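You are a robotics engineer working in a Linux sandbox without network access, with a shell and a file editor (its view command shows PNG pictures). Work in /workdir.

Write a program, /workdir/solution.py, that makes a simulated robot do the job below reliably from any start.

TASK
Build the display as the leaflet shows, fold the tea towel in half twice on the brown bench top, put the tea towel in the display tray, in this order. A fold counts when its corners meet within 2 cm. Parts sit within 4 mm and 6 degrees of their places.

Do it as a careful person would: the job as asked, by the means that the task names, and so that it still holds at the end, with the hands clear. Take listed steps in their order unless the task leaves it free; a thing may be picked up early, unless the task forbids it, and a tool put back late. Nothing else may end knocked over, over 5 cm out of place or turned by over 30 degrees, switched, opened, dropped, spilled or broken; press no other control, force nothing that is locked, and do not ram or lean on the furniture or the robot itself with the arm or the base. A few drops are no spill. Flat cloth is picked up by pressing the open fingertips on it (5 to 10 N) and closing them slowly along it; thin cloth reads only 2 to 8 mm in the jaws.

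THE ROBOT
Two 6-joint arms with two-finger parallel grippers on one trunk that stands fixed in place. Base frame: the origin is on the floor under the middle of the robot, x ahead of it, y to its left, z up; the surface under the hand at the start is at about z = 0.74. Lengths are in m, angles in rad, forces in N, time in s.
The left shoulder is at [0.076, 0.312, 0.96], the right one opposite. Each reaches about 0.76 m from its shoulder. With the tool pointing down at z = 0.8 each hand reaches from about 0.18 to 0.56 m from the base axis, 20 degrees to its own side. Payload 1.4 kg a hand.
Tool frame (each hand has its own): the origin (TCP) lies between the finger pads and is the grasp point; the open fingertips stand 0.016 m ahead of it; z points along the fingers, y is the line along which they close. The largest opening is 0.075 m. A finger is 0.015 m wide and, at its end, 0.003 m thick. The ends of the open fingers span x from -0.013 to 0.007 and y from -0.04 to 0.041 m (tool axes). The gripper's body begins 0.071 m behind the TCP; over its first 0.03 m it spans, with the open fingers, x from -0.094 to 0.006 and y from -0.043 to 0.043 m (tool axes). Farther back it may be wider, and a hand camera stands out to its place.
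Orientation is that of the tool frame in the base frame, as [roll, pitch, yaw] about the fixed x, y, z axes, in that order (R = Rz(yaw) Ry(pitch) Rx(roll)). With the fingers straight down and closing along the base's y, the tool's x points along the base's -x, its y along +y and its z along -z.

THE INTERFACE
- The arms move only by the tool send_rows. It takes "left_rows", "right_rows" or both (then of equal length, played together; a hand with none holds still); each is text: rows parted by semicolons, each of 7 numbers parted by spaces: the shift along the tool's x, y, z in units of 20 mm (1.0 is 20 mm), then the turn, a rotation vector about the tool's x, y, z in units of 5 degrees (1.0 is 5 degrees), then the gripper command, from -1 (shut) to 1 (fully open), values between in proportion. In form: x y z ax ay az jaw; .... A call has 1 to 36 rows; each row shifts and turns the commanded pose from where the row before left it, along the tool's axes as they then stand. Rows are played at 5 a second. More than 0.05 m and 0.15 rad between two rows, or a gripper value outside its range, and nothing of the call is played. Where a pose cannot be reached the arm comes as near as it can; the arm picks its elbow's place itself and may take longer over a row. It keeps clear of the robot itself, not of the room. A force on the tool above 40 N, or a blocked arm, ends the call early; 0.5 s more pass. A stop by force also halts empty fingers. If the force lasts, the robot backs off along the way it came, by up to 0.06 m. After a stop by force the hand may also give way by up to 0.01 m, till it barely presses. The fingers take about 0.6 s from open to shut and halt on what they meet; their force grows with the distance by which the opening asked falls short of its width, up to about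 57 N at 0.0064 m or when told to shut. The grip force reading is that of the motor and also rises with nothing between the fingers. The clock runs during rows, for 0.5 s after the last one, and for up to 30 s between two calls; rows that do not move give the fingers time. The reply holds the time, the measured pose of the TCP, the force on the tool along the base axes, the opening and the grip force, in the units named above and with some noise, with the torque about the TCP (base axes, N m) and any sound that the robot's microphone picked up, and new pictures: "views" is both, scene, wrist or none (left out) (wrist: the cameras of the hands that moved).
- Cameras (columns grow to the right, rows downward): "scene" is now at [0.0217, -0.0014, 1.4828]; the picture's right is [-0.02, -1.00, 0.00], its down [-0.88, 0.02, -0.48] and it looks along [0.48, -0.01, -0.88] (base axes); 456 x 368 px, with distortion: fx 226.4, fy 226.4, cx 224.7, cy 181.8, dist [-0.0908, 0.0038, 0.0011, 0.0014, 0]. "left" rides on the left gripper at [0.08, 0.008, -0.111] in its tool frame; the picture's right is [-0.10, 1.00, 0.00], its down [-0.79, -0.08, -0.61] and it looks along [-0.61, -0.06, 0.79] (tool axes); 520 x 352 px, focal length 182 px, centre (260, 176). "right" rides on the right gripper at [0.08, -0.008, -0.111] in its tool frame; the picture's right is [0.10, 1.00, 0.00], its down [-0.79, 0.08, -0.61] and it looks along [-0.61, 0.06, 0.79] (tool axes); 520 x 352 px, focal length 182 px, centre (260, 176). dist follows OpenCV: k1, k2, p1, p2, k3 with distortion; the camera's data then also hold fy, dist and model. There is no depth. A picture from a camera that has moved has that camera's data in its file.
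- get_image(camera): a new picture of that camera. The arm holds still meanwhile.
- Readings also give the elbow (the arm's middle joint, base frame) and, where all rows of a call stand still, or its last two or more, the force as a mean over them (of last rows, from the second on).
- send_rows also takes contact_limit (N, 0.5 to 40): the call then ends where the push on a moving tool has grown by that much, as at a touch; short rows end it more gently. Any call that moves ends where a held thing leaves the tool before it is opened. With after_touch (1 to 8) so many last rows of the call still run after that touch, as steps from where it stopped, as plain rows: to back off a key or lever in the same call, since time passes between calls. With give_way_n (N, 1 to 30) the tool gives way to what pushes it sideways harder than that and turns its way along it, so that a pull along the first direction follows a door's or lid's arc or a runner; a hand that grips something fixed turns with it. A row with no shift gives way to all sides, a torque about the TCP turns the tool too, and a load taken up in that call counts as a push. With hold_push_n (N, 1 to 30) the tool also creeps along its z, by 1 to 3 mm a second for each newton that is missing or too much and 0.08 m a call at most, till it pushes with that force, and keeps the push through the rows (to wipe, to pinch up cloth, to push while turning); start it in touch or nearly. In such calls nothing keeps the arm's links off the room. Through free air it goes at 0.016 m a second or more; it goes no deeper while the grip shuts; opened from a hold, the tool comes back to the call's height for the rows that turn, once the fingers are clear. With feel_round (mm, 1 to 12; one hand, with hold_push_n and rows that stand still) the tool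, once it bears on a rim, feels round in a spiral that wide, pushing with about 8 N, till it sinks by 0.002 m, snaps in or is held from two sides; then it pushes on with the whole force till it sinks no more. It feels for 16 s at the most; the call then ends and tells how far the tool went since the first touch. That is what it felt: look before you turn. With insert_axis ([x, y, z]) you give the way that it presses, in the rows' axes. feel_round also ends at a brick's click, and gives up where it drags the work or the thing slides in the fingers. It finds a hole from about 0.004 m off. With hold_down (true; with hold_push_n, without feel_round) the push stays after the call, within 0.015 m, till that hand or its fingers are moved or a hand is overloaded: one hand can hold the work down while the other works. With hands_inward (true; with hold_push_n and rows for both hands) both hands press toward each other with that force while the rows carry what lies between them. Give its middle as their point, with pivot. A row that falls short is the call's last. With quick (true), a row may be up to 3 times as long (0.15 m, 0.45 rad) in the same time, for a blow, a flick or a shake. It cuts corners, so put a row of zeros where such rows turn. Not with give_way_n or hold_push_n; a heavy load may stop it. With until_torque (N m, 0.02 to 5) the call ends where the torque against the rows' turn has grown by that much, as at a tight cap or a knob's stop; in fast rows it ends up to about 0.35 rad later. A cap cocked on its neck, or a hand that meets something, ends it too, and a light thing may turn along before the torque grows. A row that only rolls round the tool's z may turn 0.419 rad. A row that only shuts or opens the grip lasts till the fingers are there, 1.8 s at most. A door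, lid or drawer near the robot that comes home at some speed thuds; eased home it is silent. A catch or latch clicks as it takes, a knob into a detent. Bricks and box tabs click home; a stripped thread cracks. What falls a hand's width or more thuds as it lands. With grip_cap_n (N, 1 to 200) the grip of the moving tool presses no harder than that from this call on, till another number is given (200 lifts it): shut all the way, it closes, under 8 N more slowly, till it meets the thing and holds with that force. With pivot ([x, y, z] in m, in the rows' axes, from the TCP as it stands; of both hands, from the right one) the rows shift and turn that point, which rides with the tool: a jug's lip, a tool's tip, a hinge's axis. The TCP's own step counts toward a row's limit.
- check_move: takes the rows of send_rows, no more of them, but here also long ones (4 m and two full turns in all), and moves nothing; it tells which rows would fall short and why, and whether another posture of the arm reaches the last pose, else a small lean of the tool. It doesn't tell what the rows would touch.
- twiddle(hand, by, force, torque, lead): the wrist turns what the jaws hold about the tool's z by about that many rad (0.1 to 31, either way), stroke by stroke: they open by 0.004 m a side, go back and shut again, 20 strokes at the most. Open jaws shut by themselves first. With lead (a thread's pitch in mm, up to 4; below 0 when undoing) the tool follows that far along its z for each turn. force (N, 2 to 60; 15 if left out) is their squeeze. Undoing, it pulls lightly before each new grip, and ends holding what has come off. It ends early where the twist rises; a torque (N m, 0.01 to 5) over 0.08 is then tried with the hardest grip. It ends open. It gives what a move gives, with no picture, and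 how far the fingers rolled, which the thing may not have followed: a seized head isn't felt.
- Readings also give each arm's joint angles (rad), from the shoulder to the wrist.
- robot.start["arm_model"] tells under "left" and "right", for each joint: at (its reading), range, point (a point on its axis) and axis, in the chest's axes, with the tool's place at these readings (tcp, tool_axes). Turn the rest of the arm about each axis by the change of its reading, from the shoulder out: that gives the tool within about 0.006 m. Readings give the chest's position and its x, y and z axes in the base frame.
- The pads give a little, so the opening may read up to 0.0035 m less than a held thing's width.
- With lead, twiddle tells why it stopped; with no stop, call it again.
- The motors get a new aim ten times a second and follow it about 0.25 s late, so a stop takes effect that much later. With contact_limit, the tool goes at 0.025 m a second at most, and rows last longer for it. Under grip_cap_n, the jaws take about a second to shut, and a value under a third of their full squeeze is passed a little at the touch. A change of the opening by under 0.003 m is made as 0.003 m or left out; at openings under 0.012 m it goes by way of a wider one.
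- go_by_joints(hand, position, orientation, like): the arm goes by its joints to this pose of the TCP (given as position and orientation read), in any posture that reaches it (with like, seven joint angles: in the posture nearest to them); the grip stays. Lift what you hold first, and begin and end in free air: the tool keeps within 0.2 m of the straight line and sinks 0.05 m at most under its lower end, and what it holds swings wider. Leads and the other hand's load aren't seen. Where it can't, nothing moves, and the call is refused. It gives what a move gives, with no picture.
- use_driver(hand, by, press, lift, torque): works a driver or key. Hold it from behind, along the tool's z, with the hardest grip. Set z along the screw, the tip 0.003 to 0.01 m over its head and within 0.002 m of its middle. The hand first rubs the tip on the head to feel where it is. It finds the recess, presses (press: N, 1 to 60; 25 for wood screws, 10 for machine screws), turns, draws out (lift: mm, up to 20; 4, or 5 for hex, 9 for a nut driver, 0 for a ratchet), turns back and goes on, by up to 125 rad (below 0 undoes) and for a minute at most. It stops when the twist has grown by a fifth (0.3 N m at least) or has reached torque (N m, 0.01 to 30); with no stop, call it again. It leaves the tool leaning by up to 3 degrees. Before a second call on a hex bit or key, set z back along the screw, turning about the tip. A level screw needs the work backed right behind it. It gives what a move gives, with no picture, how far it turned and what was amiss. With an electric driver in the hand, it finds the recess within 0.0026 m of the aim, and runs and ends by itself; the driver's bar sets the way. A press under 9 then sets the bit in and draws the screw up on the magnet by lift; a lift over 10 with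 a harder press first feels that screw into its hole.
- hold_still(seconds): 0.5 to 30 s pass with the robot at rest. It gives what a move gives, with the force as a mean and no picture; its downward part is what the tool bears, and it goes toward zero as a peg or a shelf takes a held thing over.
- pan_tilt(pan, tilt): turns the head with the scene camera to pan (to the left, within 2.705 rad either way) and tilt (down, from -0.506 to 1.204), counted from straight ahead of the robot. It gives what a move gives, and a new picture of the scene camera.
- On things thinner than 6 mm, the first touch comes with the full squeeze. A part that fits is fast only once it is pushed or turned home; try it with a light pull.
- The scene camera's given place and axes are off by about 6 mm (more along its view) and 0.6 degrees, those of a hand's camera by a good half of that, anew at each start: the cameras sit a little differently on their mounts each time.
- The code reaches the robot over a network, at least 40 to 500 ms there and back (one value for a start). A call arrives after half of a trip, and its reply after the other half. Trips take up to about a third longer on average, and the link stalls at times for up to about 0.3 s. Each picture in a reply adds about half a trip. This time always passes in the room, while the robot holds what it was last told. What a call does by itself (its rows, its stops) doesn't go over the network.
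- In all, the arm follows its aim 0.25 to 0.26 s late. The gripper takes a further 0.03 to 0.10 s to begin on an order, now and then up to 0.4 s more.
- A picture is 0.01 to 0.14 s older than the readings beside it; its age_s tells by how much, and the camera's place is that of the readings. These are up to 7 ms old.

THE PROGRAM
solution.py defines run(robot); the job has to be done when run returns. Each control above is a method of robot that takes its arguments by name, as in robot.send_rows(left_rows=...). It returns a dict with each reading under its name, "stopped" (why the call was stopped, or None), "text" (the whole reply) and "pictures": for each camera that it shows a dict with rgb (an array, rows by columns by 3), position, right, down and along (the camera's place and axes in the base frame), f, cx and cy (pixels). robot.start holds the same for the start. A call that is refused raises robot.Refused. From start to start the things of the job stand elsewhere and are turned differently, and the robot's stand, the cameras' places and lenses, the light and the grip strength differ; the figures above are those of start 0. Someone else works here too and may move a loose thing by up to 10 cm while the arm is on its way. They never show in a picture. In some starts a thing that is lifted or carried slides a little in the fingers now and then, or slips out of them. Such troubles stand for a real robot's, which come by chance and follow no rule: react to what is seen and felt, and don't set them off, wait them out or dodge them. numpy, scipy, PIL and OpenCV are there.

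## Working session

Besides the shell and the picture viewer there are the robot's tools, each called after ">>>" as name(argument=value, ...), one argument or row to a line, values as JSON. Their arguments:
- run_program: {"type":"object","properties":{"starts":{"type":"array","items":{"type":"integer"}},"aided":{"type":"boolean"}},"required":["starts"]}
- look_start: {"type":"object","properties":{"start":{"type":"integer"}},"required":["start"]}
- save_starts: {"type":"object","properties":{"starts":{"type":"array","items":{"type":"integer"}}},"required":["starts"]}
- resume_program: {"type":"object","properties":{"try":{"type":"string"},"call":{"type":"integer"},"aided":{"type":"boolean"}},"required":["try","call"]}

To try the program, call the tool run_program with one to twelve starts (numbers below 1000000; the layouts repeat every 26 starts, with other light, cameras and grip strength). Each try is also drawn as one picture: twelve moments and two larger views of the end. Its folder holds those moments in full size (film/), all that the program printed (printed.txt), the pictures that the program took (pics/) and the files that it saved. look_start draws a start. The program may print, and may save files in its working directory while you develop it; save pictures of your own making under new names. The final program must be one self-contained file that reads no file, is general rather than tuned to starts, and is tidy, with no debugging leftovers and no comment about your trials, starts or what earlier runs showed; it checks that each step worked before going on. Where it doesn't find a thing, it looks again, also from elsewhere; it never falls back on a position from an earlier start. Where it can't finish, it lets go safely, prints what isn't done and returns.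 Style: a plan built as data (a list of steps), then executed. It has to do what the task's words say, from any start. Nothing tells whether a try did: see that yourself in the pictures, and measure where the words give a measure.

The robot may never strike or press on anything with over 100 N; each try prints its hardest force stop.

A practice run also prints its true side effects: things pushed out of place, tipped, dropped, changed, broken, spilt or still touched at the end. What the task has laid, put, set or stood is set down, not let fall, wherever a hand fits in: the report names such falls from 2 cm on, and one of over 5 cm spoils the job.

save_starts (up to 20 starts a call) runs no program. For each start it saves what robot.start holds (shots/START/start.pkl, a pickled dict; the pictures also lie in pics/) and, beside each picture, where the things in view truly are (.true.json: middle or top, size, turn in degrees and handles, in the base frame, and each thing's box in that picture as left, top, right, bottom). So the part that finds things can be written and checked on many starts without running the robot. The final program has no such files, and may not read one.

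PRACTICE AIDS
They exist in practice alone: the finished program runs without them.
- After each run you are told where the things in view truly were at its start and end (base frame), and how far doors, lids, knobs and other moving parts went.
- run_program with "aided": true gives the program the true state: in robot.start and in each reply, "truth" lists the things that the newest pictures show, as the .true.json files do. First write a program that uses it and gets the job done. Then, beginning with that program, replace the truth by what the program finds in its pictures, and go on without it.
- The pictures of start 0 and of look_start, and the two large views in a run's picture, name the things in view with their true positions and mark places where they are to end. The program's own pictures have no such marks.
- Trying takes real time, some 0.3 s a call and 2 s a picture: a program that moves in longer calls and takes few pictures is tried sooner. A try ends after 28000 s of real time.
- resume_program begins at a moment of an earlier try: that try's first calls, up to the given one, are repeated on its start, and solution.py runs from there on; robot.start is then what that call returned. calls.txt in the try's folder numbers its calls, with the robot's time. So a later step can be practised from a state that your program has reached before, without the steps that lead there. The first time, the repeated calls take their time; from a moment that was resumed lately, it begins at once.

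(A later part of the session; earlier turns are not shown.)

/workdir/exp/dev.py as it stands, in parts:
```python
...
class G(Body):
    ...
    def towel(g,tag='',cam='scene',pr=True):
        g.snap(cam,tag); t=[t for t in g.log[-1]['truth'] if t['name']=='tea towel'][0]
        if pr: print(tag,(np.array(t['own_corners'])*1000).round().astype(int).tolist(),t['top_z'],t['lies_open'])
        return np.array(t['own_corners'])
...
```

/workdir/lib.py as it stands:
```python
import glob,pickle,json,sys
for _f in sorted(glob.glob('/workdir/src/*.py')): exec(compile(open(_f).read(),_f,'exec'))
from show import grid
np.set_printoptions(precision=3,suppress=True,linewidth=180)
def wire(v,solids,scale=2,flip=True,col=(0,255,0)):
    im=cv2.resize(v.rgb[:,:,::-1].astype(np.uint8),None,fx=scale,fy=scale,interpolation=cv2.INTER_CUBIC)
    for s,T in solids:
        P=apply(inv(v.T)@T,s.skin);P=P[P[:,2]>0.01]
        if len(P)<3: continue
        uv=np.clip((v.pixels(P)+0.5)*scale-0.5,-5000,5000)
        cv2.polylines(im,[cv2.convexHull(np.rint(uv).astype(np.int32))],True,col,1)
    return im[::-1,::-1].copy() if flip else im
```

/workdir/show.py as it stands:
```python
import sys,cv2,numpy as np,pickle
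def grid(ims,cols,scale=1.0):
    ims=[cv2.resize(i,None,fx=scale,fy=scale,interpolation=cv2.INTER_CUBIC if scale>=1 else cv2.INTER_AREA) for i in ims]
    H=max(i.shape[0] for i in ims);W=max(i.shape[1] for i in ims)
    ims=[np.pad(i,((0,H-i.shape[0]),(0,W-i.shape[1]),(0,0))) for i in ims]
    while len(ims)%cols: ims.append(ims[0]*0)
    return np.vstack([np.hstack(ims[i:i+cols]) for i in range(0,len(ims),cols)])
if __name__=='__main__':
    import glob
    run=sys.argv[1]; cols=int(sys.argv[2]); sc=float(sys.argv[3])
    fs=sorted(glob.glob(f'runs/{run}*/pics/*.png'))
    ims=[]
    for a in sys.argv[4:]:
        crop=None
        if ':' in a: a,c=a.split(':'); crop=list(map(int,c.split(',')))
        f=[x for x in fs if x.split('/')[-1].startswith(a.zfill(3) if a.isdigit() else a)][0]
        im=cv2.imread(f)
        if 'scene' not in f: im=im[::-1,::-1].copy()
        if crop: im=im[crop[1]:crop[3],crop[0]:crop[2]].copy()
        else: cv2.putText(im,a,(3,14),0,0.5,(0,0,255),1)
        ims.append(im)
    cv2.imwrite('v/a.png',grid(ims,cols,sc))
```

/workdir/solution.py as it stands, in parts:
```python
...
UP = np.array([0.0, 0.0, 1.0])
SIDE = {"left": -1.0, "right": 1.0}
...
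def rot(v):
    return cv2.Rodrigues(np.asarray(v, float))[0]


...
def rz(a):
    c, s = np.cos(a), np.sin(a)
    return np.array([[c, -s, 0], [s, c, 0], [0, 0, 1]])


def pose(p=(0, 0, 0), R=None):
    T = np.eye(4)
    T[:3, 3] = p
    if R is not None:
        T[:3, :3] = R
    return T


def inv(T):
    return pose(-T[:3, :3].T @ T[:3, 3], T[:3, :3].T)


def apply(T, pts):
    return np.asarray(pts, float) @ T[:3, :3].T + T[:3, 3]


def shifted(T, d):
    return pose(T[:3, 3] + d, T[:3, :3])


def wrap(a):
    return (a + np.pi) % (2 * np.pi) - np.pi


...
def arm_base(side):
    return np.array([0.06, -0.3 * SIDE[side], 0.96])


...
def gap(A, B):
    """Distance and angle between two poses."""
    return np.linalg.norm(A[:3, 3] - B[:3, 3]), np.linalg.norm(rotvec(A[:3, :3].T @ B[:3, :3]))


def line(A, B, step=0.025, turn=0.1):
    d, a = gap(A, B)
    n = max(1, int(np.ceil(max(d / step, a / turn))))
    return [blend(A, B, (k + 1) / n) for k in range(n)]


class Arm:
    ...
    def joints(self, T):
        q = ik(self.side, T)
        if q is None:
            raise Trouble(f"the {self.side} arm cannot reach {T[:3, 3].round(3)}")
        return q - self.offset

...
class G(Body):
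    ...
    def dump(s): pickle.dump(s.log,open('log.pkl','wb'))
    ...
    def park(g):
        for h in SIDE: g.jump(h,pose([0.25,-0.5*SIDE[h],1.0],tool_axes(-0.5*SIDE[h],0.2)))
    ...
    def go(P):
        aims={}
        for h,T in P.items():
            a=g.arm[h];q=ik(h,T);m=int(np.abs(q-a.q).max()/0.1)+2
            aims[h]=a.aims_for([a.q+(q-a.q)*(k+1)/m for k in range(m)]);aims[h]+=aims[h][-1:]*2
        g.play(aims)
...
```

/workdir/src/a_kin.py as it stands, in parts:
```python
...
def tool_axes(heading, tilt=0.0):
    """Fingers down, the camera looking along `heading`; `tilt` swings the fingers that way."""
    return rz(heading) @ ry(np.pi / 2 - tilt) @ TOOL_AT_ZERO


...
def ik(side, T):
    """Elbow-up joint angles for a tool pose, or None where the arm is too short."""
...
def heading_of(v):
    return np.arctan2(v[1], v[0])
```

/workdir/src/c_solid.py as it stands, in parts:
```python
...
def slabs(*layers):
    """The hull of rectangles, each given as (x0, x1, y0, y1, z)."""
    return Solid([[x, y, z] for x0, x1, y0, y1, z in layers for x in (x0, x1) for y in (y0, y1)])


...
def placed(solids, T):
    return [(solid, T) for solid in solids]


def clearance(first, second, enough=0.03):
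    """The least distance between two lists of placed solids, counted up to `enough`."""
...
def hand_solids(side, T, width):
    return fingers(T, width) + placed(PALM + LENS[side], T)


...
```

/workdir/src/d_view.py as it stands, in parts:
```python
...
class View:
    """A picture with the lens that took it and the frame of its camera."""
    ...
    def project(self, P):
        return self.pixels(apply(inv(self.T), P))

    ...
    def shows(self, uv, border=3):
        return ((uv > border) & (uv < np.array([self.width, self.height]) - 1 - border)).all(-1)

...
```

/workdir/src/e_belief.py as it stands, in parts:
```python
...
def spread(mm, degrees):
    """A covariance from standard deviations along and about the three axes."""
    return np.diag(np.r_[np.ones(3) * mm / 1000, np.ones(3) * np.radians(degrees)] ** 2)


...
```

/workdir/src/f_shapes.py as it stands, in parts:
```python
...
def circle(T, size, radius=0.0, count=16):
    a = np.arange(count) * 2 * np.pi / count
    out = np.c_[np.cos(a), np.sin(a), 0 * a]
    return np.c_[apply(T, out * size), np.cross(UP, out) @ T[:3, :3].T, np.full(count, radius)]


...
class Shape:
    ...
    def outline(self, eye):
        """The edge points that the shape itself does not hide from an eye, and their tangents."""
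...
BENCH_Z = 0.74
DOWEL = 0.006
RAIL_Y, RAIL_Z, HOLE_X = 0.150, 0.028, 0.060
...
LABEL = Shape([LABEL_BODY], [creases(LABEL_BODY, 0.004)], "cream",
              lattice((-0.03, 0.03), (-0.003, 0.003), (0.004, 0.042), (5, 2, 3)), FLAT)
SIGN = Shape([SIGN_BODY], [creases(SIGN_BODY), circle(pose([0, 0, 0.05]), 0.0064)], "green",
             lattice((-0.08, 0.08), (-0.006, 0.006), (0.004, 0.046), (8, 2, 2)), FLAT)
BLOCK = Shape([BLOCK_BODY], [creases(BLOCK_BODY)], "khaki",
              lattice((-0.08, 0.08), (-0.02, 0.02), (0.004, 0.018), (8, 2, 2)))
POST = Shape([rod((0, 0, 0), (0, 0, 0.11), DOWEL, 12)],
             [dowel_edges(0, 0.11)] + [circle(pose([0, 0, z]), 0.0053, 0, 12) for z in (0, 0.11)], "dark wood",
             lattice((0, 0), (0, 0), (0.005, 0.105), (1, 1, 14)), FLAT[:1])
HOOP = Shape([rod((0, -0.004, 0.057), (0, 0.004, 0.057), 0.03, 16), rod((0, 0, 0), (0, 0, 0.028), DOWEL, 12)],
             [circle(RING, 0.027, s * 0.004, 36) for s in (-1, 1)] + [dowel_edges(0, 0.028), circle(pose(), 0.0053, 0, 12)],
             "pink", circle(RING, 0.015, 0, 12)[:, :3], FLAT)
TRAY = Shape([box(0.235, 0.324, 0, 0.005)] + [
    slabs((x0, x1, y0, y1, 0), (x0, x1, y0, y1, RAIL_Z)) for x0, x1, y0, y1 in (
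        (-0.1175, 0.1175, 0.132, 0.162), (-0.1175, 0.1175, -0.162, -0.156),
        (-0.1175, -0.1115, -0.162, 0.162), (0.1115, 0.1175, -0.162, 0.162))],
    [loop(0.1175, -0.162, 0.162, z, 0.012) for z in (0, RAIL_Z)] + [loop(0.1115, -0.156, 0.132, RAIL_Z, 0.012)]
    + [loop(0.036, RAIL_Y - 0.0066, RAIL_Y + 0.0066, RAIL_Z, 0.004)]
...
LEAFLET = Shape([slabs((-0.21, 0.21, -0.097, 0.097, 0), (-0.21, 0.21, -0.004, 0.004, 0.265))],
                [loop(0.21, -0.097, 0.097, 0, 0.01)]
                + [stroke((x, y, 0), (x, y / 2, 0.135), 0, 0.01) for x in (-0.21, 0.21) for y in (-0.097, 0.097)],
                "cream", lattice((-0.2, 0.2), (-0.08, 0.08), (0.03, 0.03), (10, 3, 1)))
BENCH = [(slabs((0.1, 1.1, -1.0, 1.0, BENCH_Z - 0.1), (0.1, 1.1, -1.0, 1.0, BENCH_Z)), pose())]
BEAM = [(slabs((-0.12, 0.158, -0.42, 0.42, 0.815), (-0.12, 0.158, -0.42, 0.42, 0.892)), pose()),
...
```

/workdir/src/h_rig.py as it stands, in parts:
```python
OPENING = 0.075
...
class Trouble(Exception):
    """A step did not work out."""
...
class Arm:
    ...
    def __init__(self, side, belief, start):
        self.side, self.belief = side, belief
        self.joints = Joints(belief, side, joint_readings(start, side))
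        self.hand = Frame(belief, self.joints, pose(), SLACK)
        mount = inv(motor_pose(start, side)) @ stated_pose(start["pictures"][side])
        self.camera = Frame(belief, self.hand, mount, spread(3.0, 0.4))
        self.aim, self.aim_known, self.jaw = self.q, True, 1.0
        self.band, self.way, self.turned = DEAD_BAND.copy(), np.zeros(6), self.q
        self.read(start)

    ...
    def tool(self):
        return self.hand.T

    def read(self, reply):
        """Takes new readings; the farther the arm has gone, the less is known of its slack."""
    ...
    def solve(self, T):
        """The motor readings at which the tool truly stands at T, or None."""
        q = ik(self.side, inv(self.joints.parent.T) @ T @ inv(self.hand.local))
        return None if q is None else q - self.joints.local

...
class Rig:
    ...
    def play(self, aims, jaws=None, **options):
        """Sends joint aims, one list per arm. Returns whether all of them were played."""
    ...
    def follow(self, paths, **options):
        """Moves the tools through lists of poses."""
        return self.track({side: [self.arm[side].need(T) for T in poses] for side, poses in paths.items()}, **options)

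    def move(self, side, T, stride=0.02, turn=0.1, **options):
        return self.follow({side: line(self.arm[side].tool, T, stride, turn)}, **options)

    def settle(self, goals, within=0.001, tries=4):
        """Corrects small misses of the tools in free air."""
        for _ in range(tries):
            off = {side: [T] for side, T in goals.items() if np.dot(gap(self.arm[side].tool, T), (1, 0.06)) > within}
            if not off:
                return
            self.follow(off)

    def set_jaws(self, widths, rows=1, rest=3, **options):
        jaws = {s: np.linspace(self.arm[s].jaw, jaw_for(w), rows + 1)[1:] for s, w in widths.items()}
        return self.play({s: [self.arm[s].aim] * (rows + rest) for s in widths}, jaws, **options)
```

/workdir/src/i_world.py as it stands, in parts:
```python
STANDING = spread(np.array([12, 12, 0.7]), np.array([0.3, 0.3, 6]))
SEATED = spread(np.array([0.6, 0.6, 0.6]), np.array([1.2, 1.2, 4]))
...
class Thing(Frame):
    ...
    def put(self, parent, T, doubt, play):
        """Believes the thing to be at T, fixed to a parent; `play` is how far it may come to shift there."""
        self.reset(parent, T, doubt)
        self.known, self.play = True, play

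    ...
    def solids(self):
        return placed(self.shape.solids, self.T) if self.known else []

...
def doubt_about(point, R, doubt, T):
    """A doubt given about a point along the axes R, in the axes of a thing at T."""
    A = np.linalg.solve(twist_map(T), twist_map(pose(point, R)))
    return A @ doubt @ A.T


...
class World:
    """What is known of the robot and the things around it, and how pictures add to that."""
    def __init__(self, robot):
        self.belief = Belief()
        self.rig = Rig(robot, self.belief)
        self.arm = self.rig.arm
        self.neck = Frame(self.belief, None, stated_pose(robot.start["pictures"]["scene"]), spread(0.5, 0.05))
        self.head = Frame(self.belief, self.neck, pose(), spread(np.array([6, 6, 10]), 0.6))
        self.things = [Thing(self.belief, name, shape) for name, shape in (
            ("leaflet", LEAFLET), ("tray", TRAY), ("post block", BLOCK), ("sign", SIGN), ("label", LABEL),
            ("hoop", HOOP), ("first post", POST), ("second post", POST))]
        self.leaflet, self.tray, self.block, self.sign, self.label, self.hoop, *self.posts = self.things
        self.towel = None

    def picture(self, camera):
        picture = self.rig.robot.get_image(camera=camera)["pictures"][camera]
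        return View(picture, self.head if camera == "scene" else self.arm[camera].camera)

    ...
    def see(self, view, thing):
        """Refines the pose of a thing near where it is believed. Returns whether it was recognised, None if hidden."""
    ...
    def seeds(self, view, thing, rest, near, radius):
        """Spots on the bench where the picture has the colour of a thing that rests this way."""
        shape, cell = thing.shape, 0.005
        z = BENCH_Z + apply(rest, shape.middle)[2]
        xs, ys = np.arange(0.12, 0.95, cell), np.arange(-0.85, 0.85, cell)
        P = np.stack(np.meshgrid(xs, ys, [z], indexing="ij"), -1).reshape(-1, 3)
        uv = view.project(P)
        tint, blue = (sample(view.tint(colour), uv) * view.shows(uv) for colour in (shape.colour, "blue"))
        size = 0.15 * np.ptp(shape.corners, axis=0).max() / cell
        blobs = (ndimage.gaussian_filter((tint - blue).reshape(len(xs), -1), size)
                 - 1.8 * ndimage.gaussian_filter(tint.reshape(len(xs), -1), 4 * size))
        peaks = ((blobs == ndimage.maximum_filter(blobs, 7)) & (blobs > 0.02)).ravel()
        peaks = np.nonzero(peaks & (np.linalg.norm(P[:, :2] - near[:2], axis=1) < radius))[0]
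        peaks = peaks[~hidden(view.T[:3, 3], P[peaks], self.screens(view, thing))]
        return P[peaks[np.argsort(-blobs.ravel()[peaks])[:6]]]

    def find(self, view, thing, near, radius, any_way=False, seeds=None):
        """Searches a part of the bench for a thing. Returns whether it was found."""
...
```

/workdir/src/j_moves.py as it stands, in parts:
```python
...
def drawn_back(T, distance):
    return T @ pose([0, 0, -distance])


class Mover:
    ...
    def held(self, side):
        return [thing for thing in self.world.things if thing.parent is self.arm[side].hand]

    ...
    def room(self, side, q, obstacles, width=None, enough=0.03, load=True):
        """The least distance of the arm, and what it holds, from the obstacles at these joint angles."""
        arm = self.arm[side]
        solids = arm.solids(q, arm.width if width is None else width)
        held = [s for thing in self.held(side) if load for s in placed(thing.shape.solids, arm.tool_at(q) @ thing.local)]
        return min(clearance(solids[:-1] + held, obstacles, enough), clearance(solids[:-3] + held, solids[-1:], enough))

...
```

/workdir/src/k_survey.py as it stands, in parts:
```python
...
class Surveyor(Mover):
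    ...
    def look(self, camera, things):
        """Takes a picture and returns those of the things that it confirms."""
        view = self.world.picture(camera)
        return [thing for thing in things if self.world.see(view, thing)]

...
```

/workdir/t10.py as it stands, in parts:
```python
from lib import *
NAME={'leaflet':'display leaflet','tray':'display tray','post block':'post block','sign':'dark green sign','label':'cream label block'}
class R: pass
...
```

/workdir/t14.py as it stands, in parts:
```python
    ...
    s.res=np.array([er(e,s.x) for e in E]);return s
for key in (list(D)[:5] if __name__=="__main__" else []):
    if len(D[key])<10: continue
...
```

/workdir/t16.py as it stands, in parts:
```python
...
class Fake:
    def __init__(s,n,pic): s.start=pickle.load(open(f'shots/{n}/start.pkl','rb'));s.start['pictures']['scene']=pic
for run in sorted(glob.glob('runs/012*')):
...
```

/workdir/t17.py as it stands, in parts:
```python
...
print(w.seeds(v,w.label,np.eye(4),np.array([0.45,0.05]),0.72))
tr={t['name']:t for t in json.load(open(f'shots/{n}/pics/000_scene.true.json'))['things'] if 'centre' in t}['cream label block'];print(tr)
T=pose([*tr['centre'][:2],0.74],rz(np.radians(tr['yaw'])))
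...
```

```bash
cd /workdir && sed -i 's/peaks\])\[:6\]\]\]/peaks])[:10]]]/' src/i_world.py && cat > src/l_grasps.py <<'E'


PAD = 0.011
X_AXIS, Y_AXIS = np.eye(3)[:2]


class Grasp:
    """A way to hold a shape: the tool's pose in the shape's frame, the width held, and how awkward it is."""

    def __init__(self, T, width, cost=0.0):
        self.T, self.width, self.cost = T, width, cost
        self.opening = min(OPENING, width + 0.026)


def fan(point, closing, approach, widest, width, cost):
    """Grasps with the pads at a point, swung about the closing line, with the camera to either side."""
    out = []
    for y in (closing, -closing):
        for angle in np.radians(np.arange(-widest, widest + 1, 15)):
            z = rot(y * angle) @ approach
            T = pose(point - z * PAD, np.column_stack([np.cross(y, z), y, z]))
            out.append(Grasp(T, width, cost + 0.4 * (angle - 0.05) ** 2))
    return out


def board_grasps(thickness, height, aside):
    """Across a board's faces from above, and across its height for when it lies flat."""
    out = [g for x in (0, -aside, aside) for g in fan((x, 0, height - 0.016), Y_AXIS, -UP, 75, thickness, 0.5 * bool(x))]
    return out + [g for x in (-aside, aside) for s in (-1, 1)
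                  for g in fan((x, s * (thickness / 2 - 0.008), height / 2), UP, s * Y_AXIS, 45, height, 1.0)]


def all_grasps():
    label = board_grasps(0.012, 0.046, 0.022) + fan((0, 0, 0.03), X_AXIS, -UP, 75, 0.07, 2.0)
    post = [g for a in np.arange(8) * np.pi / 8 for z, cost in ((0.092, 0.0), (0.065, 0.4), (0.042, 0.4))
            for g in fan((0, 0, z), rz(a) @ X_AXIS, -UP, 90, 2 * DOWEL, cost)]
    hoop = (fan((0, 0, 0.068), Y_AXIS, -UP, 45, 0.008, 0.0) + fan((0, 0, 0.057), X_AXIS, -UP, 120, 0.062, 0.4)
            + [g for x in (-0.014, 0.014) for g in fan((x, 0, 0.057), Y_AXIS, -UP, 90, 0.008, 0.4)])
    grasps = {LABEL: label, SIGN: board_grasps(0.02, 0.05, 0.035), POST: post, HOOP: hoop}
    return {shape: sorted((g for g in some if clearance(placed(PALM, g.T), placed(shape.solids, pose())) > 0.005),
                          key=lambda g: g.cost) for shape, some in grasps.items()}


GRASPS = all_grasps()
TRAY_GRASPS = [g for point, closing, width in
               [((x, y, 0.018), X_AXIS, 0.006) for x in (-0.1145, 0.1145) for y in (-0.08, 0, 0.07)]
               + [((x, -0.159, 0.018), Y_AXIS, 0.006) for x in (-0.05, 0.05)]
               for g in fan(point, closing, -UP, 30, width, 0.0)]
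E
cat > src/m_hands.py <<'E'


GRIPPED = spread(np.array([2.5, 0.4, 2.5]), np.array([1.2, 2.5, 1.2]))
SLIDING = spread(np.array([5, 0.4, 6]), np.array([2, 9, 2]))
SET_DOWN = spread(np.array([2, 2, 1.5]), np.array([3, 3, 3]))


class Handler(Surveyor):
    """Picks things up, hands them over and sets them down."""

    def holder(self, thing):
        return next((side for side in SIDE if thing in self.held(side)), None)

    def can_hold(self, side, thing, grasp, T, margin=0.005):
        """Whether a hand can come to, and leave, a thing at T with this grasp."""
        poses = [drawn_back(T @ grasp.T, back) for back in (0, 0.04)]
        if min(self.arm[side].ease(P) for P in poses) < 0.08:
            return False
        obstacles = self.obstacles(side, [thing], other_arm=False)
        return all(self.fits(side, P, obstacles, margin, width=grasp.opening, load=False) for P in poses)

    def can_lift(self, side, T, height):
        return self.arm[side].ease(shifted(T, UP * height)) > 0.03

    def grip(self, side, thing, grasp):
        """Shuts the fingers on a thing, which from then on rides with the hand."""
        arm = self.arm[side]
        self.rig.set_jaws({side: 0.0}, rows=2 + int((grasp.opening - grasp.width) / 0.008))
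        if not -0.005 < arm.width - grasp.width < 0.004:
            self.let_go(side, grasp.opening)
            raise Trouble(f"the {side} hand missed the {thing.name}")
        G = inv(thing.T) @ arm.tool
        R = G[:3, :3]
        axis = np.cross(R[:, 1], grasp.T[:3, 1])
        G = pose(G[:3, 3] - grasp.T[:3, 1] * ((G[:3, 3] - grasp.T[:3, 3]) @ grasp.T[:3, 1]), rot(axis) @ R)
        T, pads = arm.tool @ inv(G), apply(arm.tool, UP * PAD)
        thing.put(arm.hand, T, *(doubt_about(pads, arm.tool[:3, :3], doubt, T) for doubt in (GRIPPED, SLIDING)))
        arm.holding = arm.width

    def let_go(self, side, opening, back=0.05):
        """Opens the fingers and draws the hand away from where it held."""
        arm = self.arm[side]
        self.rig.set_jaws({side: opening}, rows=4, rest=2)
        self.rig.move(side, drawn_back(arm.tool, back), 0.012, free=arm.aim_known)

    def come_to(self, side, thing, grasp):
        """Brings the open fingers round a thing, watching it on the way."""
        arm = self.arm[side]
        if abs(arm.width - grasp.opening) > 0.004:
            self.rig.set_jaws({side: grasp.opening})
        for _ in range(3):
            before = thing.T
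            self.go(side, self.stand_off(side, before @ grasp.T, 0.07))
            self.confirm(side, thing)
            if gap(before, thing.T)[0] < 0.015:
                break
        if not self.can_hold(side, thing, grasp, thing.T, 0.001):
            raise Trouble(f"the {thing.name} is not to be had this way")
        self.rig.move(side, drawn_back(thing.T @ grasp.T, 0.035), 0.012)
        self.confirm(side, thing)
        self.rig.settle({side: drawn_back(thing.T @ grasp.T, 0.035)}, 0.0015 if grasp.opening < OPENING else 0.0007)
        self.rig.move(side, thing.T @ grasp.T, 0.008)
        self.rig.settle({side: thing.T @ grasp.T}, 0.0015, 2)

    def stand_off(self, side, T, farthest):
        """The pose drawn back along the fingers, as far as there is room."""
        obstacles = self.obstacles(side)
        poses = [drawn_back(T, back) for back in np.arange(farthest, 0.04, -0.01)]
        return next((P for P in poses if self.fits(side, P, obstacles, 0.006)), drawn_back(T, 0.04))

    def pick(self, side, thing, grasp):
        arm, height = self.arm[side], 0.04
        self.make_way(OTHER[side], thing.middle)
        self.come_to(side, thing, grasp)
        self.grip(side, thing, grasp)
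        self.rig.move(side, shifted(arm.tool, UP * height), 0.006)
        self.check_hold(side, thing)

    def check_hold(self, side, thing):
        """Makes sure that a thing is still in the fingers, and sees how it sits there."""
        if self.arm[side].width < self.arm[side].holding - 0.004:
            raise Trouble(f"the {thing.name} has left the fingers")
        self.look(side, [thing])

    def make_way(self, side, place):
        """Parks a hand that is near a place where the other one is to work."""
        if np.linalg.norm((self.arm[side].tool[:3, 3] - place)[:2]) < 0.35:
            self.park(side)

    def carry_to(self, side, thing, T):
        self.go(side, T @ inv(thing.local))
        self.check_hold(side, thing)

    def set_down(self, side, thing, T):
        arm = self.arm[side]
        self.make_way(OTHER[side], T[:3, 3])
        self.carry_to(side, thing, shifted(T, UP * 0.03))
        self.rig.move(side, shifted(T, UP * 0.008) @ inv(thing.local), 0.008)
        self.rig.settle({side: shifted(T, UP * 0.008) @ inv(thing.local)}, 0.0015, 2)
        self.rig.move(side, shifted(T, -UP * 0.006) @ inv(thing.local), 0.003, free=False)
        T, opening = thing.T, min(OPENING, arm.width + 0.026)
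        thing.put(None, T, *(doubt_about(thing.middle, np.eye(3), doubt, T) for doubt in (SET_DOWN, STANDING + SET_DOWN)))
        self.let_go(side, opening)
        self.look(side, [thing])

    def hands_clear(self, given, taken):
        """Whether the right hand can come to, and the left one leave, a thing that both hold in these ways."""
        stages = ((0, given.width, 0, taken.opening), (0, given.opening, 0, taken.width),
                  (0, given.width, 0.035, taken.opening), (0.035, given.opening, 0, taken.width))
        return all(clearance(hand_solids("left", drawn_back(given.T, a), wa),
                             hand_solids("right", drawn_back(taken.T, b), wb), 0.007) >= 0.007 for a, wa, b, wb in stages)

    def meeting(self, thing, given, taken):
        """A pose in the air at which a thing can pass from the left hand to the right one, or None."""
        if not self.hands_clear(given, taken):
            return None
        grasps, rated = {"left": given, "right": taken}, []
        for k, R in enumerate(Rotation.random(600, 0).as_matrix()):
            T = pose(np.array([0.34 + 0.04 * (k % 3), 0, 0.88 + 0.04 * (k % 2)]) - R @ thing.shape.middle, R)
            ease = min(self.arm[side].ease(T @ g.T) for side, g in grasps.items())
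            if ease > 0.15:
                rolls = sum(abs(self.arm[side].solve(T @ g.T)[5]) for side, g in grasps.items())
                rated.append((min(ease, 0.4) + 0.1 * R[2, 2] - 0.05 * rolls, T))
        for _, T in sorted(rated, key=lambda entry: -entry[0])[:6]:
            if all(self.can_hold(side, thing, g, T, 0.025) for side, g in grasps.items()):
                left, right = (self.arm[s].solids(self.arm[s].solve(T @ g.T), g.opening) for s, g in grasps.items())
                if min(clearance(left[-4:], right), clearance(left, right[-4:])) > 0.025:
                    return T
        return None

    def hand_over(self, thing, taken, T):
        """Passes a thing from the left hand to the right one."""
        left = self.arm["left"]
        self.make_way("right", T[:3, 3])
        self.carry_to("left", thing, T)
        opening = min(OPENING, left.width + 0.026)
        self.come_to("right", thing, taken)
        self.grip("right", thing, taken)
        self.let_go("left", opening, 0.06)
        self.check_hold("right", thing)
E
cat > src/n_display.py <<'E'


LABEL_DEPTH, POST_DEPTH, SIGN_DEPTH, HOOP_DEPTH = 0.016, 0.02, 0.02, 0.018


class Socket:
    """The place of a part: its pose on the thing that takes it, and how deep it goes in there."""

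    def __init__(self, host, point, depth):
        self.host, self.local, self.depth = host, pose(np.array(point) - UP * depth), depth

    @property
    def T(self):
        return self.host.T @ self.local


class Builder(Handler):
    """Moves the tray and fits the parts of the display."""

    def tray_path(self, goal):
        """Poses that slide the tray to a goal, swerving to the right round the towel."""
        tray, towel = self.world.tray, self.world.towel
        start = pose([*tray.T[:2, 3], BENCH_Z], rz(heading_of(tray.T[:3, 0])))
        poses = line(start, goal, 0.012, 0.06)
        edge = towel[:, 1].min() - 0.02
        over = np.array([max(0, apply(T, TRAY.corners)[:, 1].max() - edge) for T in poses])
        first = shifted(start, -Y_AXIS * over[0])
        return line(start, first, 0.012) + [shifted(T, -Y_AXIS * d) for T, d in zip(poses, over)]

    def move_tray(self, goal):
        tray, arm = self.world.tray, self.arm["right"]
        for _ in range(4):
            self.locate(tray)
            distance, angle = gap(tray.T, goal)
            if distance < 0.02 and angle < 0.1:
                return
            path = self.tray_path(goal)
            for count in (len(path), len(path) * 2 // 3, len(path) // 3):
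                poses = [tray.T] + path[:count][::-3]
                rated = [(min(min(arm.ease(T @ g.T) for T in poses), 0.3) - 0.3 * g.cost, g) for g in TRAY_GRASPS]
                grasp = next((g for ease, g in sorted(rated, key=lambda entry: -entry[0])
                              if ease > 0.03 and self.can_hold("right", tray, g, tray.T, 0.008)), None)
                if grasp:
                    self.drag_tray(grasp, goal, count / len(path))
                    break
        raise Trouble("the tray does not get to its place")

    def drag_tray(self, grasp, goal, share):
        tray, arm = self.world.tray, self.arm["right"]
        self.come_to("right", tray, grasp)
        self.rig.set_jaws({"right": 0.0}, rows=5)
        path, G = self.tray_path(goal), inv(tray.T) @ arm.tool
        G = inv(pose([*tray.T[:2, 3], BENCH_Z], rz(heading_of(tray.T[:3, 0])))) @ arm.tool
        if arm.width > 0.002:
            self.rig.follow({"right": [T @ G for T in path[:round(len(path) * share)]]}, free=False)
            T = arm.tool @ inv(G)
            tray.put(None, pose([*T[:2, 3], BENCH_Z], rz(heading_of(T[:3, 0]))), STANDING + SET_DOWN / 9, STANDING)
        self.let_go("right", grasp.opening, 0.07)
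        self.look("right", [tray])

    def building_place(self):
        towel = self.world.towel
        return pose([max(0.36, towel[:, 0].min() + 0.09), towel[:, 1].min() - 0.06 - RAIL_Y, BENCH_Z])

    def seat(self, part, grasp, socket):
        """The pose in its socket at which the right hand can bring a part in with this grasp, or None."""
        if grasp.T[2, 2] > -0.65 or grasp.width > 0.065:
            return None
        T = socket.T
        turn = wrap(heading_of(T[:3, 3] - arm_base("right")) + np.pi / 2 - heading_of((T @ grasp.T)[:3, 1]))
        T = T @ pose(R=rz(turn if part.shape is POST else np.pi * round(turn / np.pi)))
        fits = self.can_hold("right", part, grasp, T, 0.004) and self.can_lift("right", T @ grasp.T, socket.depth + 0.025)
        return T if fits else None

    def holds(self, part, T, sides=("right", "left")):
        """The ways in which a part can be picked up from T."""
        return [(side, g) for side in sides for g in GRASPS[part.shape]
                if self.can_hold(side, part, g, T) and self.can_lift(side, T @ g.T, 0.04)]

    def relay_places(self, part, rest):
        """Free poses between the arms at which a part can be set down and taken up again."""
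        near = self.world.towel[:, 0].min() + 0.02 + 0.3 * np.ptp(part.shape.corners, axis=0).max()
        others = [s for thing in self.world.things if thing is not part for s in thing.solids]
        for yaw in np.radians([0, 180, 25, -25, 155, 205, 55, -55, 125, 235, 90, 270]):
            for dx, y in ((0, 0), (0, 0.07), (0, -0.07), (0.06, 0)):
                T = pose([max(0.33, near) + dx, y, BENCH_Z + 0.002], rz(yaw)) @ rest
                if clearance(placed(part.shape.solids, T), others) >= 0.03:
                    yield T

    def way_on(self, part, holds, socket):
        """The best of these holds for getting a part to its socket, and the move that follows it; or None."""
        for side, grasp in holds:
            if side == "right" and self.seat(part, grasp, socket) is not None:
                return side, grasp, (self.insert, part, socket)
        finals = [g for g in GRASPS[part.shape] if g.cost < 0.6 and self.seat(part, g, socket) is not None]
        if part.shape in (LABEL, SIGN):
            places = [T for T in self.relay_places(part, pose()) if any(self.can_hold("right", part, g, T) for g in finals)]
            for side, grasp in holds:
                for T in places:
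                    if self.can_hold(side, part, grasp, T) and self.can_lift(side, T @ grasp.T, 0.04):
                        return side, grasp, (self.set_down, side, part, T)
        pairs = [(grasp, final) for side, grasp in holds if side == "left" for final in finals]
        for grasp, final in sorted(pairs, key=lambda pair: pair[0].cost + pair[1].cost):
            T = self.meeting(part, grasp, final)
            if T is not None:
                return "left", grasp, (self.hand_over, part, final, T)
        return None

    def fit(self, part, socket):
        """Brings a part from wherever it is into its socket."""
        for _ in range(8):
            side = self.holder(part)
            if side:
                holds = [(side, Grasp(inv(part.local), self.arm[side].width))]
            else:
                self.locate(part)
                if part.parent is socket.host:
                    return
                holds = self.holds(part, part.T)
            way = self.way_on(part, holds, socket)
            if way is None:
                raise Trouble(f"no way to get the {part.name} to its place")
            if side:
                way[2][0](*way[2][1:])
            else:
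                self.pick(way[0], part, way[1])
        raise Trouble(f"the {part.name} does not get to its place")

    def insert(self, part, socket):
        arm = self.arm["right"]

        def hover(height):
            T = self.seat(part, Grasp(inv(part.local), arm.width), socket)
            if T is None:
                raise Trouble(f"the {part.name} sits badly in the fingers")
            return shifted(T, UP * (socket.depth + height)) @ inv(part.local)

        self.make_way("left", socket.T[:3, 3])
        self.go("right", hover(0.025))
        self.look("right", [self.world.tray, *self.world.posts, self.world.sign, part])
        self.rig.move("right", hover(0.006), 0.008)
        for _ in range(2):
            self.look("right", [self.world.tray, *self.world.posts, self.world.sign, part])
            self.rig.settle({"right": hover(0.005)}, 0.0006)
        self.push_home(part, socket)

    def push_home(self, part, socket):
        arm = self.arm["right"]
        down = -arm.tool[2, :3]
        self.rig.play({"right": [arm.aim] * 10}, hold_push_n=8, feel_round=4, insert_axis=down.tolist())
        print(self.rig.text[:600])
        self.look("right", [self.world.tray, part])
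        print("sunk", ((inv(socket.T) @ part.T)[:3, 3] * 1000).round(1))
        opening = arm.width + 0.02
        part.put(socket.host, part.T, SEATED, SEATED)
        self.let_go("right", opening)
        self.look("right", [self.world.tray, part])
E
cat >> src/k_survey.py <<'E'

    def confirm(self, camera, thing):
        """Makes sure in a new picture that a thing is where it is believed, or finds it close by."""
        world, view = self.world, self.world.picture(camera)
        hosts = [thing]
        while isinstance(hosts[0].parent, Thing):
            hosts.insert(0, hosts[0].parent)
        seen = [world.see(view, host) for host in hosts]
        if seen[0] is False and hosts[0].parent is None and not seen[-1]:
            before = hosts[0].T
            if world.find(view, hosts[0], hosts[0].middle, 0.16):
                if hosts[0] is not world.tray and hosts[0].T[:3, 0] @ before[:3, 0] < 0:
                    hosts[0].put(None, hosts[0].T @ pose(R=rz(np.pi)), STANDING, STANDING)
                seen = [world.see(view, host) for host in hosts]
        if seen[-1] is False:
            raise Trouble(f"the {thing.name} is not where it was")

    def locate(self, thing):
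        self.confirm("scene", thing)
E
cat > src/z_main.py <<'E'


def make_plan(job):
    world = job.world
    tray, sign = world.tray, world.sign
    holes = [Socket(tray, (x, RAIL_Y, RAIL_Z), POST_DEPTH) for x in (HOLE_X, -HOLE_X)]
    return [
        ("calibrate the hand cameras", job.calibrate_cameras),
        ("find the things", job.survey),
        ("calibrate the left arm", job.calibrate_arm, "left"),
        ("calibrate the right arm", job.calibrate_arm, "right"),
        ("set the tray up for building", lambda: job.move_tray(job.building_place())),
        ("fit the label", job.fit, world.label, Socket(tray, (0, RAIL_Y, RAIL_Z), LABEL_DEPTH)),
        ("fit the first post", job.fit, world.posts[0], holes[0]),
        ("fit the second post", job.fit, world.posts[1], holes[1]),
        ("fit the sign", job.fit, sign, Socket(tray, (0, RAIL_Y, RAIL_Z - POST_DEPTH + 0.11), SIGN_DEPTH)),
        ("fit the hoop", job.fit, world.hoop, Socket(sign, (0, 0, 0.05), HOOP_DEPTH)),
    ]
E
python3 - <<'E'
p='/workdir/src/f_shapes.py';s=open(p).read()
s=s.replace("BENCH = [(slabs((0.1, 1.1, -1.0, 1.0, BENCH_Z - 0.1), (0.1, 1.1, -1.0, 1.0, BENCH_Z)), pose())]","BENCH = [(slabs((0.1, 1.1, -1.0, 1.0, BENCH_Z - 0.1), (0.1, 1.1, -1.0, 1.0, BENCH_Z - 0.004)), pose())]")
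open(p,'w').write(s)
p='/workdir/src/h_rig.py';s=open(p).read()
s=s.replace("self.aim, self.aim_known, self.jaw = self.q, True, 1.0","self.aim, self.aim_known, self.jaw, self.holding = self.q, True, 1.0, 0.0")
open(p,'w').write(s)
E
cat > exp/harness.py <<'E'


# ---- development harness ----
import pickle,os,re,glob,traceback
np.set_printoptions(precision=3, suppress=True, linewidth=190)
NAME={'tray':'display tray','post block':'post block','sign':'dark green sign','label':'cream label block','hoop':'little woven hoop','first post':'sign post','second post':'sign post'}
class Spy:
    def __init__(s,robot,n): s.robot,s.n,s.start,s.Refused,s.pending,s.truth,s.t,s.log=robot,n,robot.start,robot.Refused,None,None,0,[]
    def flush(s):
        if s.pending:
            v,n,cam=s.pending;s.pending=None;w=DEV['job'].world
            s.log.append(dict(n=n,cam=cam,rgb=v.rgb.astype(np.uint8),T=v.T,f=v.f,centre=v.centre,dist=v.dist,truth=s.truth,notes=DEV['notes'],towel=w.towel,
                things={t.name:t.T for t in w.things if t.known},tools={h:(a.tool,a.width) for h,a in w.arm.items()},extra=DEV.pop('extra',None)))
            DEV['notes']=[]
    def __getattr__(s,name):
        def call(**k):
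            s.flush();r=getattr(s.robot,name)(**k);s.n+=1;s.t=r.get('time_s',s.t);s.truth=r.get('truth',s.truth)
            if r.get('stopped'): print('  [%d] stopped: %s'%(s.n,str(r['stopped'])[:150]))
            return r
        return call
DEV=dict(notes=[])
def dev_names():
    out={k:v for k,v in globals().items() if isinstance(v,(type,Shape))}
    out['spy']=DEV['spy'];return out
def dev_save():
    names={id(v):k for k,v in dev_names().items()}
    class P(pickle.Pickler):
        def persistent_id(s,o): return names.get(id(o))
    with open('state_%d.pkl'%DEV['spy'].n,'wb') as f: P(f).dump((DEV['job'],DEV['step']))
def dev_load(path):
    names=dev_names()
    class U(pickle.Unpickler):
        def persistent_load(s,k): return names[k]
    return U(open(path,'rb')).load()
def dev_wrap(cls,name,before=None,after=None):
    f=getattr(cls,name)
    def g(*a,**k):
        if before: before(*a)
        r=f(*a,**k)
        if after: after(r,*a)
        return r
    setattr(cls,name,g)
def dev_err(thing):
    c=[t for t in DEV['spy'].truth or [] if t['name']==NAME.get(thing.name) and 'centre' in t]
    if not c: return ''
    t=min(c,key=lambda t:np.linalg.norm(thing.middle-t['centre']))
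    return '%s yaw %.0f tilt %.0f/%s'%(((thing.middle-t['centre'])*1000).round().astype(int),(np.degrees(heading_of(thing.T[:3,0]))-t['yaw']+90)%180-90,np.degrees(np.arccos(min(1,thing.T[2,2]))),t.get('tilt'))
def _pic(v,w,*a): DEV['spy'].pending=(v,DEV['spy'].n,a[0] if isinstance(a[0],str) else 'scene')
dev_wrap(World,'picture',after=_pic);dev_wrap(World,'turn_head',after=_pic)
def _match(r,m,*a): DEV.setdefault('m',[]).append('q%.2f s%.2f n%d'%(m.quality,m.score,m.count))
dev_wrap(Match,'__init__',after=_match)
def _see(r,w,v,t):
    if r is not None: DEV['notes'].append('%s %s %s u%.0f %s'%(t.name,r,'|'.join(DEV.get('m',[])[-2:]),getattr(w.belief,'surprise',0),dev_err(t)))
    DEV['m']=[]
dev_wrap(World,'see',after=_see)
def _act(name):
    def f(job,*a):
        if CONFIG.get('verbose',1): print(' %d %.0fs %s'%(DEV['spy'].n,DEV['spy'].t,name),*[x if isinstance(x,str) else x.name for x in a if isinstance(x,(str,Thing))])
        dev_save()
    return f
for _n in CONFIG.get('acts','pick set_down hand_over insert drag_tray').split(): dev_wrap(Job,_n,before=_act(_n))
def run(robot):
    res=CONFIG.get('resume');spy=DEV['spy']=Spy(robot,res[1] if res else 0);t0=time.time()
    if res: job,first=dev_load(glob.glob('/workdir/runs/%s*/state_%d.pkl'%res)[0])
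    else: job,first=Job(World(spy)),0
    DEV['job']=job;first=CONFIG.get('first',first)
    try:
        if 'experiment' in globals(): DEV['step']=first;return experiment(job)
        plan=make_plan(job)
        for k,step_ in list(enumerate(plan))[first:CONFIG.get('last',99)+1]:
            if k in CONFIG.get('skip',()): continue
            DEV['step']=k;dev_save()
            if CONFIG.get('verbose',1)>1: print('%d %.0fs == %d %s'%(spy.n,spy.t,k,step_[0]))
            if not carry_out(job,step_): break
    except Exception: print(spy.n,traceback.format_exc()[-700:])
    finally:
        spy.flush();pickle.dump(spy.log,open('log.pkl','wb'));print('calls',spy.n,'sim %.0fs real %.0fs'%(spy.t,time.time()-t0))
E
cat >> src/z_main.py <<'E'


Job = Builder


def carry_out(job, entry):
    name, action, *arguments = entry
    action(*arguments)
    return True
E
cat > mk.py <<'E'
import sys,glob
src=''.join(open(f).read() for f in sorted(glob.glob('/workdir/src/*.py')))
if sys.argv[1:]==['final']: out=src
else:
    cfg=eval('dict(%s)'%' '.join(sys.argv[1:]))
    out=src+'\nCONFIG=%r\n'%cfg+open('/workdir/exp/harness.py').read()+(open('/workdir/exp/%s.py'%cfg['exp']).read() if 'exp' in cfg else '')
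compile(out,'s','exec');open('/workdir/solution.py','w').write(out)
E
cat > ov.py <<'E'
"""ov.py RUN cols scale n[:x0,y0,x1,y1]...  (n = call number, or a-b range); no n: list notes. RAW=1: no overlay"""
from lib import *
import os
SH={'leaflet':LEAFLET,'tray':TRAY,'post block':BLOCK,'sign':SIGN,'label':LABEL,'hoop':HOOP,'first post':POST,'second post':POST}
class Cam: pass
def load(run): return pickle.load(open(sorted(glob.glob(f'runs/{run}*/log.pkl'))[0],'rb'))
def view_of(e):
    c=Cam();c.T=e['T'];return View(dict(rgb=e['rgb'],f=e['f'][0],fy=e['f'][1],cx=e['centre'][0]+.5,cy=e['centre'][1]+.5,dist=e['dist']),c)
def draw(e,scale,crop=None):
    v=view_of(e);im=cv2.resize(e['rgb'][:,:,::-1],None,fx=scale,fy=scale,interpolation=cv2.INTER_CUBIC)
    if not os.environ.get('RAW'):
        for name,T in e['things'].items():
            P,_=SH[name].outline(apply(inv(T),v.T[:3,3]));uv=v.project(apply(T,P))
            for p in np.rint((uv[v.shows(uv)]+.5)*scale-.5).astype(int): cv2.circle(im,tuple(map(int,p)),int(scale>1.9),(0,255,0),-1)
        for pts in (e.get('extra') or []):
            uv=v.project(np.atleast_2d(pts))
            for p in np.rint((uv[v.shows(uv)]+.5)*scale-.5).astype(int): cv2.circle(im,tuple(map(int,p)),1,(0,0,255),-1)
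    if e['cam']!='scene': im=im[::-1,::-1]
    if crop: x0,y0,x1,y1=[int(c*scale) for c in crop];im=im[y0:y1,x0:x1]
    im=im.copy();cv2.putText(im,'%d %s'%(e['n'],e['cam']),(3,12),0,0.45,(0,0,255),1);return im
if __name__=='__main__':
    if len(sys.argv)<=3:
        lo,hi=map(int,sys.argv[2].split('-')) if len(sys.argv)>2 else (0,9999)
        for e in load(sys.argv[1]):
            if lo<=e['n']<=hi: print(e['n'],e['cam'][0],'; '.join(e['notes']))
        sys.exit()
    ims=[]
    for run in sys.argv[1].split(','):
        L=load(run)
        for a in sys.argv[4:]:
            a,*c=a.split(':');crop=list(map(int,c[0].split(','))) if c else None
            if a.startswith('L'): sel=L[-int(a[1:]):][:1]
            else: lo,hi=(list(map(int,a.split('-')))*2)[:2];sel=[e for e in L if lo<=e['n']<=hi]
            ims+=[draw(e,float(sys.argv[3]),crop) for e in sel]
    cv2.imwrite('v/a.png',grid(ims,int(sys.argv[2]),1))
E
python3 mk.py "last=5" && python3 -c "
from lib import *
print({k:len(GRASPS[v]) for k,v in dict(l=LABEL,s=SIGN,p=POST,h=HOOP).items()})"
```

```text
{'l': 144, 's': 96, 'p': 592, 'h': 100}
```

```bash
cd /workdir && cat > t18.py <<'E'
from lib import *
class R: pass
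def truth_world(n):
    r=R();r.start=pickle.load(open(f'shots/{n}/start.pkl','rb'));w=World(r);job=Job(w)
    tr={t['name']:t for t in json.load(open(f'shots/{n}/pics/000_scene.true.json'))['things'] if 'centre' in t}
    P=lambda k:pose([*tr[k]['centre'][:2],BENCH_Z],rz(np.radians(tr[k]['yaw'])))
    for th,k in ((w.tray,'display tray'),(w.block,'post block'),(w.sign,'dark green sign'),(w.label,'cream label block'),(w.leaflet,'display leaflet')):
        if k in tr: th.put(None,P(k),STANDING,STANDING)
    for th,x in zip([w.hoop,*w.posts],BLOCK_PLACES): th.put(w.block,w.block.T@pose([x,0,0.004]),SEATED,SEATED)
    w.towel=np.array(tr['tea towel']['corners'])[:,:2]
    for s in SIDE: w.arm[s].joints.q=ik(s,pose([0.36,-0.56*SIDE[s],1.1],tool_axes(-0.35*SIDE[s],1.3)))
    return w,job
def desc(g): return '%.1f/w%.0f/t%.0f'%(g.cost,g.width*1000,np.degrees(np.arccos(-g.T[2,2])))
if __name__=='__main__':
  for n in map(int,sys.argv[1:]):
    w,job=truth_world(n);w.tray.put(None,job.building_place(),STANDING,STANDING);s='%d '%n
    for name,f,*a in make_plan(job):
        if not name.startswith('fit'): continue
        part,sock=a;t0=time.time();way=job.way_on(part,job.holds(part,part.T),sock)
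        s+='| %s '%part.name[:3]+('NONE' if way is None else desc(way[1])+(' '+desc(way[2][2]) if way[2][0]==job.hand_over else ' '+way[2][0].__name__[:3]))+' %.0fs'%(time.time()-t0)
        part.put(sock.host,sock.T,SEATED,SEATED)
    print(s,flush=True)
E
export OMP_NUM_THREADS=1; (timeout 550 python3 t18.py 0 2 4 6 8 10 12 14 16 18 20 22 24 > /tmp/a.txt 2>&1 &  timeout 550 python3 t18.py 1 3 5 7 9 11 13 15 17 19 21 23 25 > /tmp/b.txt 2>&1; wait); cat /tmp/a.txt /tmp/b.txt | sort -n
```

```text
0 | lab 0.0/w12/t0 set 0s| fir NONE 16s| sec NONE 12s| sig 0.0/w20/t0 set 0s| hoo 0.6/w8/t45 0.3/w8/t45 1s
1 | lab 0.0/w12/t0 set 0s| fir NONE 14s| sec 0.8/w12/t60 0.3/w12/t45 30s| sig 0.3/w20/t45 set 0s| hoo NONE 1s
2 | lab 0.3/w12/t45 set 0s| fir NONE 23s| sec NONE 29s| sig 0.1/w20/t30 ins 0s| hoo 0.7/w8/t45 ins 0s
3 | lab 0.0/w12/t0 set 0s| fir NONE 13s| sec NONE 13s| sig 1.0/w20/t60 set 0s| hoo NONE 0s
4 | lab 0.3/w12/t45 ins 0s| fir NONE 23s| sec NONE 24s| sig 0.0/w20/t0 set 0s| hoo 0.6/w8/t45 0.3/w8/t45 2s
5 | lab 2.1/w70/t30 set 0s| fir NONE 16s| sec NONE 11s| sig 0.0/w20/t0 set 0s| hoo 0.6/w8/t45 0.3/w8/t45 1s
6 | lab 0.1/w12/t30 set 0s| fir 0.8/w12/t60 0.3/w12/t45 23s| sec NONE 28s| sig 0.0/w20/t0 set 0s| hoo 0.6/w8/t45 0.3/w8/t45 1s
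7 | lab 2.3/w70/t45 set 0s| fir NONE 25s| sec NONE 26s| sig 0.0/w20/t0 set 0s| hoo 0.6/w8/t45 0.3/w8/t45 1s
8 | lab 0.0/w12/t0 set 0s| fir 0.8/w12/t60 0.3/w12/t45 22s| sec NONE 21s| sig 0.0/w20/t0 set 0s| hoo 0.6/w8/t45 0.3/w8/t45 1s
9 | lab 0.0/w12/t0 set 0s| fir 0.8/w12/t60 0.3/w12/t45 22s| sec NONE 25s| sig 0.0/w20/t0 set 0s| hoo 0.6/w8/t45 0.3/w8/t45 1s
10 | lab 0.0/w12/t0 set 0s| fir 0.8/w12/t60 0.3/w12/t45 17s| sec NONE 25s| sig 0.0/w20/t0 set 0s| hoo 0.6/w8/t45 0.3/w8/t45 1s
11 | lab 0.0/w12/t0 set 0s| fir 0.8/w12/t60 0.3/w12/t45 16s| sec NONE 13s| sig 0.0/w20/t0 set 0s| hoo NONE 1s
12 | lab 1.0/w12/t60 set 0s| fir NONE 25s| sec NONE 25s| sig 0.0/w20/t0 set 0s| hoo 0.6/w8/t45 0.3/w8/t45 2s
13 | lab 0.0/w12/t0 set 0s| fir NONE 24s| sec NONE 20s| sig 0.0/w20/t0 set 0s| hoo 0.6/w8/t45 0.3/w8/t45 2s
14 | lab 2.1/w70/t30 set 0s| fir NONE 23s| sec NONE 26s| sig 0.0/w20/t0 set 0s| hoo 0.6/w8/t45 0.3/w8/t45 2s
15 | lab 0.0/w12/t0 set 0s| fir NONE 13s| sec NONE 16s| sig 0.0/w20/t15 set 0s| hoo NONE 1s
16 | lab 0.0/w12/t15 set 0s| fir NONE 31s| sec NONE 24s| sig 1.0/w20/t60 set 0s| hoo 0.6/w8/t45 0.3/w8/t45 1s
17 | lab 0.0/w12/t0 set 0s| fir NONE 12s| sec NONE 8s| sig 0.0/w20/t0 set 0s| hoo 0.6/w8/t45 0.3/w8/t45 1s
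18 | lab 0.5/w12/t60 set 0s| fir 0.8/w12/t60 0.3/w12/t45 18s| sec NONE 24s| sig 0.3/w20/t45 ins 0s| hoo 0.6/w8/t45 0.3/w8/t45 1s
19 | lab 0.0/w12/t0 set 0s| fir NONE 9s| sec 0.8/w12/t60 0.3/w12/t45 11s| sig 0.0/w20/t0 set 0s| hoo NONE 0s
20 | lab 0.0/w12/t0 set 0s| fir NONE 21s| sec NONE 38s| sig 0.0/w20/t15 set 0s| hoo 0.6/w8/t45 0.3/w8/t45 2s
21 | lab 0.3/w12/t45 ins 0s| fir NONE 24s| sec NONE 28s| sig 0.0/w20/t0 set 0s| hoo 0.6/w8/t45 0.3/w8/t45 2s
23 | lab 2.5/w70/t60 set 0s| fir NONE 9s| sec NONE 11s| sig 0.8/w20/t45 ins 0s| hoo NONE 0s
25 | lab 0.0/w12/t0 set 0s| fir NONE 10s| sec 0.8/w12/t60 0.3/w12/t45 14s| sig 0.0/w20/t0 set 0s| hoo NONE 0s
```

```bash
cd /workdir && cat > t19.py <<'E'
from t18 import *
w,job=truth_world(0)
def G(z,tilt,az,w=0.012):
    R=tool_axes(np.radians(az),np.radians(tilt));g=Grasp(pose(np.array([0,0,z])-R[:,2]*PAD,R),w);g.opening=w+0.022;return g
def clr(given,taken):
    stages = ((0, given.width, 0, taken.opening), (0, given.opening, 0, taken.width),(0, given.width, 0.035, taken.opening), (0.035, given.opening, 0, taken.width))
    return min(clearance(hand_solids("left", drawn_back(given.T, a), wa),hand_solids("right", drawn_back(taken.T, b), wb), 0.03) for a, wa, b, wb in stages)
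print('left z tilt | bench clr | best clearance(az) for right tilt -30,-15,0,15,30,45')
for z in (0.032,0.045,0.06):
  for tl in (-75,-60,-45,-30,45,60,75):
    g=G(z,tl,0);low=min(apply(T,s.corners)[:,2].min() for s,T in hand_solids('left',g.T,0.03))+0.004
    if low<0.002: continue
    s='%.0f %d low %.0f palm %.0f |'%(z*1000,tl,low*1000,1000*clearance(placed(PALM+LENS['left'],g.T),placed(POST.solids,pose())))
    for tr in (-30,-15,0,15,30,45):
        c=[(clr(g,G(0.094,tr,az)),az) for az in range(0,360,30)];s+=' %3.0f(%3d)'%(max(c)[0]*1000,max(c)[1])
    print(s)
E
python3 t19.py
```

```text
left z tilt | bench clr | best clearance(az) for right tilt -30,-15,0,15,30,45
32 -45 low 14 palm 29 |  22(210)   9(240)   3(210)  -8(180) -10( 30)  -1(  0)
32 -30 low 29 palm 20 |   1(270)  -1(240)  -8(300) -20( 30) -13( 60) -12( 60)
32 45 low 29 palm 13 |  -6(  0) -11(  0) -13(330) -13(270) -13(210) -12(180)
32 60 low 10 palm 28 |   3(  0)   4(  0)   3(  0)  -9(  0)  -9(210)   2(180)
45 -45 low 27 palm 28 |  19(180)   9(240)   6(210) -11(180) -11( 30)  -5(  0)
45 -30 low 42 palm 20 |  -3(180)  -6(270)  -9(270) -23( 90) -13( 60) -10(120)
45 45 low 42 palm 22 |  -2(  0)  -9(  0) -13(330) -13(330) -13(180) -11(180)
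45 60 low 23 palm 30 |   0(  0)   1(  0)  -3(  0) -12(300) -10(150)   0(180)
60 -60 low 14 palm 30 |  19(180)  11(210)   9(240)   7( 90)   7(270)  15(  0)
60 -45 low 42 palm 30 |   4(180)   2(270)   1(240) -10(210) -11(  0)  -6(  0)
60 -30 low 57 palm 26 |  -9(240)  -4(270)  -8(270) -26(  0) -14( 90) -12(120)
60 45 low 57 palm 30 |  -0(  0) -11(  0) -13(300) -13(330) -15(180) -11(180)
60 60 low 38 palm 30 |   2(  0)   2(  0) -10(  0) -13(180) -11(180)  -1(180)
```

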